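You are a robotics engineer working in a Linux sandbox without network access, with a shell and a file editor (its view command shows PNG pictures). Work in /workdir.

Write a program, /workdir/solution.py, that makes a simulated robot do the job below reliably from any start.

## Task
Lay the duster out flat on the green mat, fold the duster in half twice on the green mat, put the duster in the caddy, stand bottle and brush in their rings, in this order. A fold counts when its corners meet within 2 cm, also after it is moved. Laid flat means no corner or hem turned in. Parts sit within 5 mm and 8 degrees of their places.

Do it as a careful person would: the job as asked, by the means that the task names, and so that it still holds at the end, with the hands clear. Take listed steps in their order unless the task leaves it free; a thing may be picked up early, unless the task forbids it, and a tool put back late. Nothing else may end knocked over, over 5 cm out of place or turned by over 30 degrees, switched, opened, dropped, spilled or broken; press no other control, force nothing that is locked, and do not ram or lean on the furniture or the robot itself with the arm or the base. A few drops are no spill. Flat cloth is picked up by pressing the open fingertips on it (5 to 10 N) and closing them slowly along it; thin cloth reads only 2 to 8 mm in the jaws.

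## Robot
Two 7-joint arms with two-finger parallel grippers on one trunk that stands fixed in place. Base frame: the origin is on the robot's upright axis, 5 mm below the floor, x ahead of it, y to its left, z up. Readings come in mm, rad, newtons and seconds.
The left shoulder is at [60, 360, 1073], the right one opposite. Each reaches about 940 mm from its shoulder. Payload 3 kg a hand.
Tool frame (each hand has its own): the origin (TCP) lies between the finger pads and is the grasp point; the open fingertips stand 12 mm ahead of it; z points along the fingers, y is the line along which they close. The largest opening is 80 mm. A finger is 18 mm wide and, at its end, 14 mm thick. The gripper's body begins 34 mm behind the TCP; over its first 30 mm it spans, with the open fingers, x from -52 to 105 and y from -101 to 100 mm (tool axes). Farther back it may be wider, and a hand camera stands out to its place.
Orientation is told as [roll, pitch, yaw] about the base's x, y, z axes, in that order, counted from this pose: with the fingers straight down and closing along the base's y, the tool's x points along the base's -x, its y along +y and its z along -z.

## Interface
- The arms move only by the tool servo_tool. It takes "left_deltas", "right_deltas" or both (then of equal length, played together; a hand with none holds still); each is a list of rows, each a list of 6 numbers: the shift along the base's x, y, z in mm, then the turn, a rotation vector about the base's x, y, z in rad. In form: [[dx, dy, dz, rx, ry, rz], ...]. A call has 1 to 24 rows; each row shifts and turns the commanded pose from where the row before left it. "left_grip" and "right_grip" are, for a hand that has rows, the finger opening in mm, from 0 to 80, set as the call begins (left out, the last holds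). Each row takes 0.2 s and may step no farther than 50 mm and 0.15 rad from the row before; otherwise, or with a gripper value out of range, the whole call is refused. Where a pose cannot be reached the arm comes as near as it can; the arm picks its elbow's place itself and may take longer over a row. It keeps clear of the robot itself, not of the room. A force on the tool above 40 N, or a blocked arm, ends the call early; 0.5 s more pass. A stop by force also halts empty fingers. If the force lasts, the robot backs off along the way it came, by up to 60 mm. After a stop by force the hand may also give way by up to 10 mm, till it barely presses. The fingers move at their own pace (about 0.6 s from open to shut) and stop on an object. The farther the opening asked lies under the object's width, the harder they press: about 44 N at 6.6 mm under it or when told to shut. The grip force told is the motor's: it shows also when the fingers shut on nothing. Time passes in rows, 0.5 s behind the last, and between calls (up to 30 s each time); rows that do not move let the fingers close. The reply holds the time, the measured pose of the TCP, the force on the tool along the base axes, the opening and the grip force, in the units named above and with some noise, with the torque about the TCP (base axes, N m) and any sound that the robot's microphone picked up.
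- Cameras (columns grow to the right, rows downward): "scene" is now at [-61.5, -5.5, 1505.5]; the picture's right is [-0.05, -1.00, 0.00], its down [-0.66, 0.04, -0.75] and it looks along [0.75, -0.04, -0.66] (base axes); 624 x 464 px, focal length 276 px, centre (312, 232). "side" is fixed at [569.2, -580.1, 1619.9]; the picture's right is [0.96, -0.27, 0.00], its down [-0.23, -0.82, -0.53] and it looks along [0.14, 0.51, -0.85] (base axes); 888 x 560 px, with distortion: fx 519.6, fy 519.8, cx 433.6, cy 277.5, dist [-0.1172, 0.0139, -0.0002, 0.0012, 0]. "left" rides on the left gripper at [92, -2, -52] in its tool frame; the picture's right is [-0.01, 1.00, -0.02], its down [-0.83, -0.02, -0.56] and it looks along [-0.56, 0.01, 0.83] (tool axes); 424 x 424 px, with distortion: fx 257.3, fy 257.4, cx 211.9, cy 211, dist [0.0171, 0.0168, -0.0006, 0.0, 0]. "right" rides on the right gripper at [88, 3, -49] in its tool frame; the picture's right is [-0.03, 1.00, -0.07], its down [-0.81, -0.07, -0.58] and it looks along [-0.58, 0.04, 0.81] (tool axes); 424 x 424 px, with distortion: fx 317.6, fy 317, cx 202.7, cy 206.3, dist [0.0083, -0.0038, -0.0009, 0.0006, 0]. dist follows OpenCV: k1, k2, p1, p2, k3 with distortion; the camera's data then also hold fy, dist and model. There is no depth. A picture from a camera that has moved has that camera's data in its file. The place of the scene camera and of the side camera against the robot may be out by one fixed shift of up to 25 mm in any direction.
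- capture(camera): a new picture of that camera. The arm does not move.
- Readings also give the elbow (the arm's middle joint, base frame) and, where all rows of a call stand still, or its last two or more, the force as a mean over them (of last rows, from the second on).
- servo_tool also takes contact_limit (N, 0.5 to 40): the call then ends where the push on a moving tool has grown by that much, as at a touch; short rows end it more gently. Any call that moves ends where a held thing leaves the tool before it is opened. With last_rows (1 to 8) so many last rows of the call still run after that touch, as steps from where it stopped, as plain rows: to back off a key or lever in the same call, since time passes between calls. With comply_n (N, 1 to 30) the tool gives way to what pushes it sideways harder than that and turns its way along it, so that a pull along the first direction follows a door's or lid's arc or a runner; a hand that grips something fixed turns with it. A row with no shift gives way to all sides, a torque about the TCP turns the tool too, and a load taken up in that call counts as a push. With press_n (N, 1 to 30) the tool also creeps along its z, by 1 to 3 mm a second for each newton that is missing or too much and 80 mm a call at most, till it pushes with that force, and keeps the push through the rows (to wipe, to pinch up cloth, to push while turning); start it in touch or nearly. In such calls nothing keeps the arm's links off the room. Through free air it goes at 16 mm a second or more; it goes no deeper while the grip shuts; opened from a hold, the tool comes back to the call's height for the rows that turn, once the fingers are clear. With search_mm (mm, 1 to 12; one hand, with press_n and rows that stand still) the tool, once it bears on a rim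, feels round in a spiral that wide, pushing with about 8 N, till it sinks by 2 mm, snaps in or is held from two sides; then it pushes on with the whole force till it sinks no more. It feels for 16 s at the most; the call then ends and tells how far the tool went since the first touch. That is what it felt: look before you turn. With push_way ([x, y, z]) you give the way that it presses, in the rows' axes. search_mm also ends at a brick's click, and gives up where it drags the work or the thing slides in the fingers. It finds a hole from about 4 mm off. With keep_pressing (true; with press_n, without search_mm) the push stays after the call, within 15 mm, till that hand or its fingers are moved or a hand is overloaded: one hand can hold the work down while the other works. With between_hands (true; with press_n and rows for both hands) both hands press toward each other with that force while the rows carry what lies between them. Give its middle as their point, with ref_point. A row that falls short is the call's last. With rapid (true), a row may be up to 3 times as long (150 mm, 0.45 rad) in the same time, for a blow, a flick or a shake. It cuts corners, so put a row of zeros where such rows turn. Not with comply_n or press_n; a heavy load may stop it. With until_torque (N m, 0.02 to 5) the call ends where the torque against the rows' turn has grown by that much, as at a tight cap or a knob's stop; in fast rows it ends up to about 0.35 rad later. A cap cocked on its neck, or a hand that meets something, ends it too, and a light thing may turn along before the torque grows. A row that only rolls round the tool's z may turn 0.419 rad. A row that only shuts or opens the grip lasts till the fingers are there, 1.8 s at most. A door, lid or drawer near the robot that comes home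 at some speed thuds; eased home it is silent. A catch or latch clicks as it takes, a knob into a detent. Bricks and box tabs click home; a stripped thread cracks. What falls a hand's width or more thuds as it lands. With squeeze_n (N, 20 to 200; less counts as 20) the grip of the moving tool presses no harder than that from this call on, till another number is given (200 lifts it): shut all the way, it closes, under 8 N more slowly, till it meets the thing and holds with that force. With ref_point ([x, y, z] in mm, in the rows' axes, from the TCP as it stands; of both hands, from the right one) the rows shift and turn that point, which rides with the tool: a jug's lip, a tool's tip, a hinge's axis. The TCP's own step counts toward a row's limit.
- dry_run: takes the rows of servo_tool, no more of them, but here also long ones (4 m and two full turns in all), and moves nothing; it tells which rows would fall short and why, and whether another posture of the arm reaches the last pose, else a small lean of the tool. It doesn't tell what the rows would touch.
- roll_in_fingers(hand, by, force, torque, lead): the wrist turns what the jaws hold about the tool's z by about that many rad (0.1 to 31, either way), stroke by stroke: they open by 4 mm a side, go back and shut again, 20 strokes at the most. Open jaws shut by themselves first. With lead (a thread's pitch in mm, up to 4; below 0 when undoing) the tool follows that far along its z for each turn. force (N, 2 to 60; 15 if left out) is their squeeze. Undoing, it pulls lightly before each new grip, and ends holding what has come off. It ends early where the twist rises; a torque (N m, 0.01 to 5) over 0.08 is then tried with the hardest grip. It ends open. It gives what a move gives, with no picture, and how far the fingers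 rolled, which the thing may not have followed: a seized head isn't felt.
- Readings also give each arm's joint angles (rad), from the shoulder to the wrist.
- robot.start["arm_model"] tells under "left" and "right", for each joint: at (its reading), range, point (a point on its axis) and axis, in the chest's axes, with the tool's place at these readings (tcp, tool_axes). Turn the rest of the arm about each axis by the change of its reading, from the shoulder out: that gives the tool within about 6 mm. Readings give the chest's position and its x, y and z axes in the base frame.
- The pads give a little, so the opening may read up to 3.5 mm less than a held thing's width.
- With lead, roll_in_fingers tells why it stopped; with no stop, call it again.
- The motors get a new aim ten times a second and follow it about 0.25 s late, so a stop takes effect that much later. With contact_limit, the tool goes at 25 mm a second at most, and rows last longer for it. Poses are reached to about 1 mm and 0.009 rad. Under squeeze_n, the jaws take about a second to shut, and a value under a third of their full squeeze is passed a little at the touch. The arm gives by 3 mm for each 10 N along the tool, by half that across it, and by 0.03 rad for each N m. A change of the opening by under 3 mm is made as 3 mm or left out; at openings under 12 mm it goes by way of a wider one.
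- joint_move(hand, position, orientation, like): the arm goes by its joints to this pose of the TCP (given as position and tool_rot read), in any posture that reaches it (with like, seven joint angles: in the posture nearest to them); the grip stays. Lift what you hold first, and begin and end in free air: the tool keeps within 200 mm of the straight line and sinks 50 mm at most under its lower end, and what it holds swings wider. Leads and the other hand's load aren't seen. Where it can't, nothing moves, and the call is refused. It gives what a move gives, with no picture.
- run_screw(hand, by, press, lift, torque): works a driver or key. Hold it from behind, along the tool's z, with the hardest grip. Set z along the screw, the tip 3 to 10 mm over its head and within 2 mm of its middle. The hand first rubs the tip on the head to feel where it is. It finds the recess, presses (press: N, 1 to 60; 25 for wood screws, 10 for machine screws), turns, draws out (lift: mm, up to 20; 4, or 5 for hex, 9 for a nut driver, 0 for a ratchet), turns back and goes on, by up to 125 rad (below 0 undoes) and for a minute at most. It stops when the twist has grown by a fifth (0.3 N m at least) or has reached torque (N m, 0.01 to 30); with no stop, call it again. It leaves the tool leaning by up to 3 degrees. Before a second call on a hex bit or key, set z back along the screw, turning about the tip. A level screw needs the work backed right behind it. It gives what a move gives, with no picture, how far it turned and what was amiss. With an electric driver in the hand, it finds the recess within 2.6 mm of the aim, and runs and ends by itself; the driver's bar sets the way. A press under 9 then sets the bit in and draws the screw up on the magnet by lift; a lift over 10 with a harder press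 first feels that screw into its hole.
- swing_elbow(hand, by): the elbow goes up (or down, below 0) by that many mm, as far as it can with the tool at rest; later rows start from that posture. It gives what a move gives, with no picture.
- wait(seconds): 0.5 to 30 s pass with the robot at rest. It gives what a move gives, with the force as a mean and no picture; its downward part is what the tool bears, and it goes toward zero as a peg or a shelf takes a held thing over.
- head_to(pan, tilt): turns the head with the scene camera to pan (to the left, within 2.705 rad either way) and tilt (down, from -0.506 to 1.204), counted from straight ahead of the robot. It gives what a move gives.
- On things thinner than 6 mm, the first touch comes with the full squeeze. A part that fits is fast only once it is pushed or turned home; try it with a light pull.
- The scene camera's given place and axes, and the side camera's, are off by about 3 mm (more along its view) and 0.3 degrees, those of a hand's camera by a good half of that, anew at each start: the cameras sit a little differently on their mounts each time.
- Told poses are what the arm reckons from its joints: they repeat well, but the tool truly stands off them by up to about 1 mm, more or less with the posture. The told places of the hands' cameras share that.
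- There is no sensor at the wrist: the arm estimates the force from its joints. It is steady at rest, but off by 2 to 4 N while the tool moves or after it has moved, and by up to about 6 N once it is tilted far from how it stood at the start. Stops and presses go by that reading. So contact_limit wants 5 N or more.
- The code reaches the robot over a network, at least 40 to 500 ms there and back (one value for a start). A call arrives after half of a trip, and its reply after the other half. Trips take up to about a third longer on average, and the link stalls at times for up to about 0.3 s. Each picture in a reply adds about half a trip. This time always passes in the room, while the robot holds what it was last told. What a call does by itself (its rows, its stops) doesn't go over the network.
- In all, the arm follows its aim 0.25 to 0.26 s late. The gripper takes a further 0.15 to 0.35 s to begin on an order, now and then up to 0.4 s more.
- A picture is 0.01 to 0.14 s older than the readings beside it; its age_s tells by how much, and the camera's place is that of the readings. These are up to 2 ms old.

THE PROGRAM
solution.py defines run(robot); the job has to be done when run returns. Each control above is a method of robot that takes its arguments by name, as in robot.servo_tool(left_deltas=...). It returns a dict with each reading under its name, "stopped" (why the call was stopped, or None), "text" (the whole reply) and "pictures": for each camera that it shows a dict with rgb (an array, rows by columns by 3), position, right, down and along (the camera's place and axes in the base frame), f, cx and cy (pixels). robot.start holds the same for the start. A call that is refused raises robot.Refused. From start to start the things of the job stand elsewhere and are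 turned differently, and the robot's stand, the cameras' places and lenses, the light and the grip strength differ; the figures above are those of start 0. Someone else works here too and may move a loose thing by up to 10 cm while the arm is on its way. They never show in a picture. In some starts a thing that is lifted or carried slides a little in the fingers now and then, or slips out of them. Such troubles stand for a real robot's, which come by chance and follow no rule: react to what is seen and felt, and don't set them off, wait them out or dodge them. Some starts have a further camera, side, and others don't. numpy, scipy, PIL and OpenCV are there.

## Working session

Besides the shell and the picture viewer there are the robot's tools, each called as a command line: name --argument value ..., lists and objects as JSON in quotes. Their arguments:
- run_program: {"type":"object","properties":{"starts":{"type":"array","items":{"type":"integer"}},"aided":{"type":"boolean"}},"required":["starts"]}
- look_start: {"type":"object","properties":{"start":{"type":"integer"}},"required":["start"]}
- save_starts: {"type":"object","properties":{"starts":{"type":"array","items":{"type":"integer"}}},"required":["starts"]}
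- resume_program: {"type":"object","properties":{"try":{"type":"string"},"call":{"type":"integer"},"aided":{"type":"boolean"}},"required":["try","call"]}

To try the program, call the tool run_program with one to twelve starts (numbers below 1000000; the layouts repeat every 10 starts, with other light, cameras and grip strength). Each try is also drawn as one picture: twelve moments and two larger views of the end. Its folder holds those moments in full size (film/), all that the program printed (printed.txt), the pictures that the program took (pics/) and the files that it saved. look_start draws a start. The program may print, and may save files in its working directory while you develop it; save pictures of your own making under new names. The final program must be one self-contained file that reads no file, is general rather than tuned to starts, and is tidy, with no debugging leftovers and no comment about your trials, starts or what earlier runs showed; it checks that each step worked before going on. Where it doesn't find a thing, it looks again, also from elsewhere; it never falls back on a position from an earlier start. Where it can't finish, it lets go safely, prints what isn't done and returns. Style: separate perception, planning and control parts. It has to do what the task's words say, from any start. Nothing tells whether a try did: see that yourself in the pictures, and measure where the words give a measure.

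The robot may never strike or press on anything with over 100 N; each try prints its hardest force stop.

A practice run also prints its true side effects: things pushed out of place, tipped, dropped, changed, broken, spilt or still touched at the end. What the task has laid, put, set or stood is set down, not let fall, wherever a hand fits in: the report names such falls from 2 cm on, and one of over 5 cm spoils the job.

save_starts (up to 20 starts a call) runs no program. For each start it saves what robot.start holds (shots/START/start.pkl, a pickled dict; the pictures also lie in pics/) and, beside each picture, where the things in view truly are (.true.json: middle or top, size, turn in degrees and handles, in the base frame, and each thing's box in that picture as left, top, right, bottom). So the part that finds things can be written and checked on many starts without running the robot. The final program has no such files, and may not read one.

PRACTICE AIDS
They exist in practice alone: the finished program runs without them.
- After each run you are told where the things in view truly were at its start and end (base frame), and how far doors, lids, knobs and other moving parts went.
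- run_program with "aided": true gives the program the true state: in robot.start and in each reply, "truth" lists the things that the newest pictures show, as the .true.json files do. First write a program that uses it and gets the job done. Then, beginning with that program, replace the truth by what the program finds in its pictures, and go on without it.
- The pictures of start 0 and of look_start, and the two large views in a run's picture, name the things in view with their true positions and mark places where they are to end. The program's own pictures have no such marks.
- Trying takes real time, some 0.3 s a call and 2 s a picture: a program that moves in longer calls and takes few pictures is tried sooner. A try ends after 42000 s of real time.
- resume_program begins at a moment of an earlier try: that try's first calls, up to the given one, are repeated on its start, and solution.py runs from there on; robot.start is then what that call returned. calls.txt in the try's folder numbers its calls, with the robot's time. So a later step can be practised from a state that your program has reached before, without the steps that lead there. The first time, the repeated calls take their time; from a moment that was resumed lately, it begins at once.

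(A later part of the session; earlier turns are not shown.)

run_program --starts '[280,281,282,283,284,285,286,287,288,289]'

```text
start 280: the program ran to its end; ended at 715 s after 322 calls; force stops 0; side effects: none; picture: runs/096_start280/film.png
truly, at the start (base frame, mm): duster middle [757.0, -393.0, 763.0], its own corners [[747.0, -414.0, 747.0], [868.0, -434.0, 748.0], [732.0, -291.0, 749.0], [609.0, -460.0, 749.0]], 36% lying open; green mat top [772.0, -140.0, 745.0], turned -85.0 degrees; caddy top [666.0, 158.0, 749.0], turned -84.0 degrees; caddy middle [706.0, 162.0, 765.0], turned -84.0 degrees; shelf cleaner bottle middle [794.0, 369.0, 816.0], turned -98.0 degrees; round shelf brush middle [667.0, 312.0, 793.0], turned -75.0 degrees
truly, at the end (base frame, mm): duster middle [670.0, 157.0, 763.0], its own corners [[601.0, 75.0, 755.0], [613.0, 78.0, 752.0], [601.0, 78.0, 768.0], [597.0, 76.0, 763.0]], 24% lying open; green mat top [772.0, -140.0, 745.0], turned -85.0 degrees; caddy top [666.0, 158.0, 749.0], turned -84.0 degrees; caddy middle [706.0, 162.0, 765.0], turned -84.0 degrees; shelf cleaner bottle middle [803.0, 222.0, 820.0], turned -109.0 degrees; round shelf brush middle [812.0, 122.0, 797.0], turned -82.0 degrees
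truly, parts that move: ceiling light switch turns from -7 (shut) to 7 (open) degrees: 7 at the start, 7 to 7 on the way, 7 at the end; shelf light switch turns from -7 (shut) to 7 (open) degrees: 7 at the start, 7 to 7 on the way, 7 at the end

start 281: the program ran to its end; ended at 615 s after 282 calls; force stops 0; side effects: none; picture: runs/096_start281/film.png
truly, at the start (base frame, mm): duster middle [824.0, -272.0, 763.0], its own corners [[815.0, -294.0, 745.0], [937.0, -311.0, 745.0], [765.0, -173.0, 747.0], [689.0, -323.0, 748.0]], 32% lying open; green mat top [754.0, 8.0, 742.0], turned -80.0 degrees; caddy top [721.0, 304.0, 746.0], turned -60.0 degrees; caddy middle [756.0, 324.0, 762.0], turned -60.0 degrees; shelf cleaner bottle middle [732.0, 487.0, 813.0], turned -61.0 degrees; round shelf brush middle [619.0, 444.0, 790.0], turned -88.0 degrees
truly, at the end (base frame, mm): duster middle [720.0, 303.0, 758.0], its own corners [[698.0, 196.0, 755.0], [704.0, 205.0, 749.0], [697.0, 207.0, 767.0], [698.0, 199.0, 763.0]], 24% lying open; green mat top [754.0, 8.0, 742.0], turned -80.0 degrees; caddy top [721.0, 304.0, 746.0], turned -60.0 degrees; caddy middle [756.0, 324.0, 762.0], turned -60.0 degrees; shelf cleaner bottle middle [820.0, 418.0, 817.0], turned -90.0 degrees; round shelf brush middle [870.0, 331.0, 794.0], turned -84.0 degrees
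truly, parts that move: shelf light switch turns from -7 (shut) to 7 (open) degrees: 7 at the start, 7 to 7 on the way, 7 at the end; ceiling light switch turns from -7 (shut) to 7 (open) degrees: 7 at the start, 7 to 7 on the way, 7 at the end

start 282: the program ran to its end; ended at 792 s after 313 calls; force stops 0; side effects: none; picture: runs/096_start282/film.png
truly, at the start (base frame, mm): duster middle [795.0, -375.0, 764.0], its own corners [[777.0, -391.0, 747.0], [872.0, -480.0, 748.0], [825.0, -267.0, 749.0], [646.0, -338.0, 750.0]], 34% lying open; green mat top [766.0, -156.0, 745.0], turned -94.0 degrees; caddy top [714.0, 167.0, 749.0], turned -95.0 degrees; caddy middle [754.0, 163.0, 765.0], turned -95.0 degrees; shelf cleaner bottle middle [860.0, 314.0, 816.0], turned -81.0 degrees; round shelf brush middle [728.0, 339.0, 793.0], turned -88.0 degrees
truly, at the end (base frame, mm): duster middle [712.0, 170.0, 763.0], its own corners [[631.0, 101.0, 757.0], [631.0, 108.0, 752.0], [639.0, 107.0, 770.0], [630.0, 104.0, 766.0]], 24% lying open; green mat top [766.0, -156.0, 745.0], turned -94.0 degrees; caddy top [714.0, 167.0, 749.0], turned -95.0 degrees; caddy middle [754.0, 163.0, 765.0], turned -95.0 degrees; shelf cleaner bottle middle [861.0, 202.0, 820.0], turned -91.0 degrees; round shelf brush middle [852.0, 103.0, 797.0], turned -107.0 degrees; shelf light switch middle [598.0, -751.0, 1148.0], turned to 7.0 degrees (shut -7.0, open 7.0); ceiling light switch middle [625.0, -753.0, 1148.0], turned to 7.0 degrees (shut -7.0, open 7.0)
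truly, parts that move: shelf light switch turns from -7 (shut) to 7 (open) degrees: 7 at the start, 7 to 7 on the way, 7 at the end; ceiling light switch turns from -7 (shut) to 7 (open) degrees: 7 at the start, 7 to 7 on the way, 7 at the end

start 283: the program ran to its end; ended at 573 s after 266 calls; force stops 0; side effects: none; picture: runs/096_start283/film.png
truly, at the start (base frame, mm): duster middle [597.0, -685.0, 766.0], its own corners [[579.0, -695.0, 751.0], [664.0, -781.0, 749.0], [639.0, -544.0, 752.0], [443.0, -654.0, 751.0]], 34% lying open; green mat top [666.0, -400.0, 747.0], turned -98.0 degrees; caddy top [678.0, -126.0, 751.0], turned -76.0 degrees; caddy middle [716.0, -116.0, 767.0], turned -76.0 degrees; shelf cleaner bottle middle [786.0, 93.0, 818.0], turned -71.0 degrees; round shelf brush middle [681.0, 102.0, 795.0], turned -79.0 degrees
truly, at the end (base frame, mm): duster middle [677.0, -125.0, 764.0], its own corners [[615.0, -215.0, 761.0], [628.0, -213.0, 753.0], [624.0, -217.0, 773.0], [622.0, -217.0, 768.0]], 25% lying open; green mat top [666.0, -400.0, 747.0], turned -98.0 degrees; caddy top [678.0, -126.0, 751.0], turned -76.0 degrees; caddy middle [716.0, -116.0, 767.0], turned -76.0 degrees; shelf cleaner bottle middle [804.0, -43.0, 822.0], turned -79.0 degrees; round shelf brush middle [829.0, -141.0, 799.0], turned -111.0 degrees

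start 284: the program ran to its end; ended at 715 s after 296 calls; force stops 0; side effects: none; picture: runs/096_start284/film.png
truly, at the start (base frame, mm): duster middle [687.0, -403.0, 756.0], its own corners [[671.0, -418.0, 742.0], [751.0, -511.0, 742.0], [724.0, -240.0, 744.0], [542.0, -360.0, 743.0]], 42% lying open; green mat top [748.0, -194.0, 739.0], turned -96.0 degrees; caddy top [718.0, 86.0, 743.0], turned -72.0 degrees; caddy middle [756.0, 99.0, 759.0], turned -72.0 degrees; shelf cleaner bottle middle [854.0, 301.0, 810.0], turned -112.0 degrees; round shelf brush middle [746.0, 310.0, 787.0], turned -135.0 degrees
truly, at the end (base frame, mm): duster middle [718.0, 92.0, 757.0], its own corners [[668.0, -1.0, 753.0], [667.0, 7.0, 746.0], [672.0, 4.0, 765.0], [668.0, 1.0, 760.0]], 23% lying open; green mat top [748.0, -194.0, 739.0], turned -96.0 degrees; caddy top [718.0, 86.0, 743.0], turned -72.0 degrees; caddy middle [756.0, 98.0, 759.0], turned -72.0 degrees; shelf cleaner bottle middle [838.0, 177.0, 814.0], turned -121.0 degrees; round shelf brush middle [868.0, 81.0, 791.0], turned -121.0 degrees; shelf light switch middle [558.0, -782.0, 1142.0], turned to 7.0 degrees (shut -7.0, open 7.0); ceiling light switch middle [584.0, -785.0, 1142.0], turned to 7.0 degrees (shut -7.0, open 7.0)
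truly, parts that move: shelf light switch turns from -7 (shut) to 7 (open) degrees: 7 at the start, 7 to 7 on the way, 7 at the end; ceiling light switch turns from -7 (shut) to 7 (open) degrees: 7 at the start, 7 to 7 on the way, 7 at the end

start 285: the program ran to its end; ended at 769 s after 353 calls; force stops 0; side effects: none; picture: runs/096_start285/film.png
truly, at the start (base frame, mm): duster middle [831.0, -393.0, 756.0], its own corners [[811.0, -406.0, 739.0], [896.0, -488.0, 739.0], [844.0, -273.0, 741.0], [685.0, -360.0, 741.0]], 33% lying open; green mat top [770.0, -208.0, 736.0], turned -89.0 degrees; caddy top [757.0, 81.0, 740.0], turned -79.0 degrees; caddy middle [796.0, 88.0, 756.0], turned -79.0 degrees; shelf cleaner bottle middle [813.0, 277.0, 807.0], turned -110.0 degrees; round shelf brush middle [689.0, 265.0, 784.0], turned -75.0 degrees
truly, at the end (base frame, mm): duster middle [759.0, 86.0, 754.0], its own corners [[703.0, -7.0, 749.0], [709.0, 3.0, 743.0], [711.0, -1.0, 761.0], [711.0, -4.0, 756.0]], 24% lying open; green mat top [770.0, -208.0, 736.0], turned -89.0 degrees; caddy top [757.0, 81.0, 740.0], turned -79.0 degrees; caddy middle [796.0, 88.0, 756.0], turned -79.0 degrees; shelf cleaner bottle middle [888.0, 157.0, 811.0], turned -115.0 degrees; round shelf brush middle [905.0, 59.0, 788.0], turned -74.0 degrees
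truly, parts that move: ceiling light switch turns from -7 (shut) to 7 (open) degrees: 7 at the start, 7 to 7 on the way, 7 at the end; shelf light switch turns from -7 (shut) to 7 (open) degrees: 7 at the start, 7 to 7 on the way, 7 at the end

start 286: the program ran to its end; ended at 1420 s after 595 calls; force stops 0; side effects: none; picture: runs/096_start286/film.png
truly, at the start (base frame, mm): duster middle [766.0, -407.0, 751.0], its own corners [[746.0, -419.0, 734.0], [843.0, -494.0, 734.0], [769.0, -278.0, 735.0], [605.0, -402.0, 736.0]], 34% lying open; green mat top [775.0, -153.0, 731.0], turned -90.0 degrees; caddy top [710.0, 172.0, 735.0], turned -90.0 degrees; caddy middle [750.0, 172.0, 751.0], turned -90.0 degrees; shelf cleaner bottle middle [845.0, 347.0, 802.0], turned -115.0 degrees; round shelf brush middle [703.0, 339.0, 779.0], turned -67.0 degrees
truly, at the end (base frame, mm): duster middle [710.0, 172.0, 749.0], its own corners [[633.0, 94.0, 744.0], [640.0, 100.0, 738.0], [637.0, 107.0, 757.0], [631.0, 100.0, 752.0]], 25% lying open; green mat top [775.0, -153.0, 731.0], turned -90.0 degrees; caddy top [710.0, 172.0, 735.0], turned -90.0 degrees; caddy middle [750.0, 172.0, 751.0], turned -90.0 degrees; shelf cleaner bottle middle [1028.0, 294.0, 756.0], turned 62.0 degrees; round shelf brush middle [703.0, 339.0, 779.0], turned -67.0 degrees; shelf light switch middle [650.0, -758.0, 1134.0], turned to 7.0 degrees (shut -7.0, open 7.0)
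truly, parts that move: shelf light switch turns from -7 (shut) to 7 (open) degrees: 7 at the start, 7 to 7 on the way, 7 at the end; ceiling light switch turns from -7 (shut) to 7 (open) degrees: 7 at the start, 7 to 7 on the way, 7 at the end
Not done, as the bottle could not be got into its ring: stand the bottle in its ring, stand the brush in its ring.

start 287: the program ran to its end; ended at 547 s after 261 calls; force stops 0; side effects: none; picture: runs/096_start287/film.png
truly, at the start (base frame, mm): duster middle [817.0, -388.0, 759.0], its own corners [[807.0, -412.0, 742.0], [927.0, -447.0, 742.0], [790.0, -278.0, 744.0], [664.0, -430.0, 744.0]], 35% lying open; green mat top [762.0, -110.0, 740.0], turned -84.0 degrees; caddy top [655.0, 175.0, 743.0], turned -81.0 degrees; caddy middle [694.0, 181.0, 759.0], turned -81.0 degrees; shelf cleaner bottle middle [783.0, 353.0, 810.0], turned -99.0 degrees; round shelf brush middle [634.0, 378.0, 787.0], turned -112.0 degrees; shelf light switch middle [700.0, -725.0, 1142.0], turned to 7.0 degrees (shut -7.0, open 7.0)
truly, at the end (base frame, mm): duster middle [655.0, 174.0, 758.0], its own corners [[601.0, 80.0, 752.0], [599.0, 93.0, 746.0], [597.0, 95.0, 764.0], [596.0, 85.0, 760.0]], 24% lying open; green mat top [762.0, -110.0, 740.0], turned -84.0 degrees; caddy top [655.0, 175.0, 743.0], turned -81.0 degrees; caddy middle [694.0, 181.0, 759.0], turned -81.0 degrees; shelf cleaner bottle middle [788.0, 245.0, 814.0], turned -107.0 degrees; round shelf brush middle [803.0, 147.0, 791.0], turned -122.0 degrees
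truly, parts that move: shelf light switch turns from -7 (shut) to 7 (open) degrees: 7 at the start, 7 to 7 on the way, 7 at the end

start 288: the program ran to its end; ended at 636 s after 259 calls; force stops 0; side effects: none; picture: runs/096_start288/film.png
truly, at the start (base frame, mm): duster middle [813.0, -329.0, 762.0], its own corners [[803.0, -354.0, 745.0], [920.0, -368.0, 745.0], [783.0, -220.0, 746.0], [662.0, -387.0, 747.0]], 35% lying open; green mat top [752.0, -72.0, 742.0], turned -85.0 degrees; caddy top [723.0, 235.0, 746.0], turned -83.0 degrees; caddy middle [763.0, 240.0, 762.0], turned -83.0 degrees; shelf cleaner bottle middle [771.0, 434.0, 813.0], turned -61.0 degrees; round shelf brush middle [642.0, 387.0, 790.0], turned -78.0 degrees
truly, at the end (base frame, mm): duster middle [722.0, 233.0, 759.0], its own corners [[656.0, 145.0, 755.0], [668.0, 148.0, 749.0], [660.0, 152.0, 768.0], [657.0, 147.0, 763.0]], 24% lying open; green mat top [752.0, -72.0, 742.0], turned -85.0 degrees; caddy top [723.0, 235.0, 746.0], turned -83.0 degrees; caddy middle [763.0, 240.0, 762.0], turned -83.0 degrees; shelf cleaner bottle middle [858.0, 302.0, 817.0], turned -70.0 degrees; round shelf brush middle [872.0, 203.0, 794.0], turned -94.0 degrees
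truly, parts that move: shelf light switch turns from -7 (shut) to 7 (open) degrees: 7 at the start, 7 to 7 on the way, 7 at the end; ceiling light switch turns from -7 (shut) to 7 (open) degrees: 7 at the start, 7 to 7 on the way, 7 at the end

start 289: the program ran to its end; ended at 574 s after 269 calls; force stops 0; side effects: none; picture: runs/096_start289/film.png
truly, at the start (base frame, mm): duster middle [689.0, -484.0, 767.0], its own corners [[679.0, -503.0, 752.0], [801.0, -534.0, 752.0], [644.0, -389.0, 752.0], [541.0, -527.0, 754.0]], 34% lying open; green mat top [719.0, -251.0, 749.0], turned -100.0 degrees; caddy top [740.0, 66.0, 753.0], turned -107.0 degrees; caddy middle [778.0, 54.0, 769.0], turned -107.0 degrees; shelf cleaner bottle middle [866.0, 223.0, 820.0], turned -104.0 degrees; round shelf brush middle [769.0, 231.0, 797.0], turned -86.0 degrees
truly, at the end (base frame, mm): duster middle [744.0, 64.0, 766.0], its own corners [[646.0, 16.0, 763.0], [654.0, 14.0, 756.0], [652.0, 19.0, 775.0], [650.0, 20.0, 770.0]], 25% lying open; green mat top [719.0, -251.0, 749.0], turned -100.0 degrees; caddy top [740.0, 66.0, 753.0], turned -107.0 degrees; caddy middle [778.0, 54.0, 769.0], turned -107.0 degrees; shelf cleaner bottle middle [892.0, 73.0, 824.0], turned -114.0 degrees; round shelf brush middle [860.0, -25.0, 801.0], turned -99.0 degrees; shelf light switch middle [492.0, -826.0, 1152.0], turned to 7.0 degrees (shut -7.0, open 7.0); ceiling light switch middle [519.0, -830.0, 1152.0], turned to 7.0 degrees (shut -7.0, open 7.0)
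truly, parts that move: shelf light switch turns from -7 (shut) to 7 (open) degrees: 7 at the start, 7 to 7 on the way, 7 at the end; ceiling light switch turns from -7 (shut) to 7 (open) degrees: 7 at the start, 7 to 7 on the way, 7 at the end
```

```bash
cd /workdir && ls runs/096_start286 && cat runs/096_start286/printed.txt && tail -120 runs/096_start286/calls.txt | cut -c1-220
```

```text
calls.txt
film
film.png
pics
printed.txt
solution.py
Not done, as the bottle could not be got into its ring: stand the bottle in its ring, stand the brush in its ring.
476 1073.3 s servo_tool
477 1076.6 s servo_tool
478 1076.7 s capture
479 1092.6 s servo_tool
480 1093.8 s servo_tool
481 1098.0 s servo_tool
482 1099.1 s head_to
483 1099.2 s capture
484 1103.1 s servo_tool
485 1103.2 s capture
486 1105.6 s servo_tool
487 1105.7 s capture
488 1108.3 s servo_tool
489 1108.4 s capture
490 1114.7 s servo_tool
491 1117.1 s servo_tool
492 1117.2 s capture
493 1132.7 s servo_tool
494 1133.9 s servo_tool
495 1137.9 s servo_tool
496 1139.0 s head_to
497 1139.1 s capture
498 1143.5 s servo_tool
499 1143.5 s capture
500 1145.9 s servo_tool
501 1146.0 s capture
502 1147.7 s servo_tool
503 1147.8 s capture
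504 1153.3 s servo_tool
505 1155.8 s servo_tool
506 1155.9 s capture
507 1171.5 s servo_tool
508 1172.7 s servo_tool
509 1177.4 s servo_tool
510 1178.5 s head_to
511 1178.6 s capture
512 1183.3 s servo_tool
513 1183.4 s capture
514 1186.5 s servo_tool
515 1186.6 s capture
516 1188.3 s servo_tool
517 1188.4 s capture
518 1193.9 s servo_tool
519 1197.1 s servo_tool
520 1197.2 s capture
521 1213.7 s servo_tool
522 1214.9 s servo_tool
523 1219.1 s servo_tool
524 1220.2 s head_to
525 1220.3 s capture
526 1224.2 s servo_tool
527 1224.3 s capture
528 1226.7 s servo_tool
529 1226.8 s capture
530 1228.5 s servo_tool
531 1228.6 s capture
532 1234.2 s servo_tool
533 1236.6 s servo_tool
534 1236.7 s capture
535 1252.6 s servo_tool
536 1253.8 s servo_tool
537 1257.8 s servo_tool
538 1258.9 s head_to
539 1259.0 s capture
540 1262.9 s servo_tool
541 1263.0 s capture
542 1265.4 s servo_tool
543 1265.5 s capture
544 1267.9 s servo_tool
545 1268.0 s capture
546 1273.7 s servo_tool
547 1276.2 s servo_tool
548 1276.3 s capture
549 1292.3 s servo_tool
550 1294.3 s servo_tool
551 1298.5 s servo_tool
552 1299.6 s head_to
553 1299.7 s capture
554 1303.6 s servo_tool
555 1303.7 s capture
556 1307.0 s servo_tool
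557 1307.1 s capture
558 1309.5 s servo_tool
559 1309.6 s capture
560 1315.1 s servo_tool
561 1318.2 s servo_tool
562 1318.3 s capture
563 1333.3 s servo_tool
564 1334.5 s servo_tool
565 1338.8 s servo_tool
566 1339.8 s head_to
567 1339.9 s capture
568 1343.9 s servo_tool
569 1344.0 s capture
570 1347.1 s servo_tool
571 1347.2 s capture
572 1349.9 s servo_tool
573 1350.0 s capture
574 1355.5 s servo_tool
575 1358.6 s servo_tool
576 1358.7 s capture
577 1373.5 s servo_tool
578 1374.7 s servo_tool
579 1378.9 s servo_tool
580 1380.0 s head_to
581 1380.1 s capture
582 1384.0 s servo_tool
583 1384.1 s capture
584 1386.5 s servo_tool
585 1386.6 s capture
586 1388.5 s servo_tool
587 1388.6 s capture
588 1394.1 s servo_tool
589 1396.5 s servo_tool
590 1396.5 s capture
591 1411.6 s servo_tool
592 1412.8 s servo_tool
593 1414.0 s servo_tool
594 1415.2 s servo_tool
595 1420.1 s servo_tool
```

```bash
cd /workdir && ls src dev && wc -l src/* && cat dev/mp.py dev/ev.py
```

```text
dev:
after2.py
base.py
build.py
cal1.py
cal2.py
cal3.py
cal4.py
cv.py
dec.py
dec1.py
dec10.py
dec11.py
dec12.py
dec13.py
dec14.py
dec15.py
dec16.py
dec17.py
dec18.py
dec19.py
dec2.py
dec3.py
dec4.py
dec5.py
dec6.py
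dec7.py
dec8.py
dec9.py
e1.py
e10.py
e11.py
e12.py
e13.py
e2.py
e3.py
e4.py
e5.py
e6.py
e7.py
e8.py
e9.py
ed.py
ev.py
f1.py
f1opts.py
f2.py
fit.py
fp.py
fs.py
hv.py
hv2.py
hv3.py
hv4.py
kin.py
l13.sh
lc.py
lg.sh
lib.py
m2.py
mk12.py
mk14.py
mkall.py
mkset.py
mont.py
mp.py
nc.py
nc2.py
nc3.py
pat.py
reach.py
reg.py
reg1.py
reg2.py
reg3.py
reg4.py
reg5.py
rs.py
show.py
sp.py
sq.py
st.py
stv.py
t10.py
t11.py
t9.py
tail.py
test_plan.py
test_static.py
v13.sh
v14.py
v15.py
v16.py
v17.py
x1.py
x10.py
x11.py
x12.py
x13.py
x14.py
x15.py
x16.py
x17.py
x18.py
x2.py
x3.py
x4.py
x5.py
x6.py
x7.py
x8.py
x9.py
z.py

src:
p1_geometry.py
p2_perception.py
p3_planning.py
p4_control.py
p5_job.py
   176 src/p1_geometry.py
   524 src/p2_perception.py
   535 src/p3_planning.py
   144 src/p4_control.py
   620 src/p5_job.py
  1999 total
import sys,glob,os
from PIL import Image,ImageDraw
d=glob.glob(f'/workdir/runs/{sys.argv[1]}')[0]+'/pics/'; a,b=int(sys.argv[2]),int(sys.argv[3]); s=int(sys.argv[4]) if len(sys.argv)>4 else 300
N=[n for n in sorted(os.listdir(d)) if n.endswith('.png') and 'scene' not in n and 'side' not in n and a<=int(n[:3])<=b]
c=1500//s; W=Image.new('RGB',(c*s,s*((len(N)+c-1)//c)))
for i,n in enumerate(N):
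    m=Image.open(d+n).convert('RGB').resize((s,s)); ImageDraw.Draw(m).text((3,3),n[:-4],fill=(255,255,0)); W.paste(m,(s*(i%c),s*(i//c)))
W.save('/workdir/tmp/a.png'); print(len(N))
import numpy as np
from scipy.spatial.distance import cdist
def ev(s,mid,C,top,cad,yaw,b,r):
    C=np.array(C,float).reshape(4,3); a=np.radians(yaw+90); R=np.array([[np.cos(a),-np.sin(a)],[np.sin(a),np.cos(a)]])
    o=[np.linalg.norm(np.array(p[:2])-cad[:2]-R@(103,k*50)) for p,k in ((b,1),(r,-1))]
    print(s,'gap level %.1f  3D %.1f'%(cdist(C[:,:2],C[:,:2]).max(),cdist(C,C).max()),'3D pairs 01,23,03,12',[round(float(np.linalg.norm(C[i]-C[j]))) for i,j in ((0,1),(2,3),(0,3),(1,2))],'duster off %.1f'%np.linalg.norm(np.subtract(mid,top)),'bottle %.1f brush %.1f'%tuple(o),'z',b[2]-cad[2],r[2]-cad[2])
```

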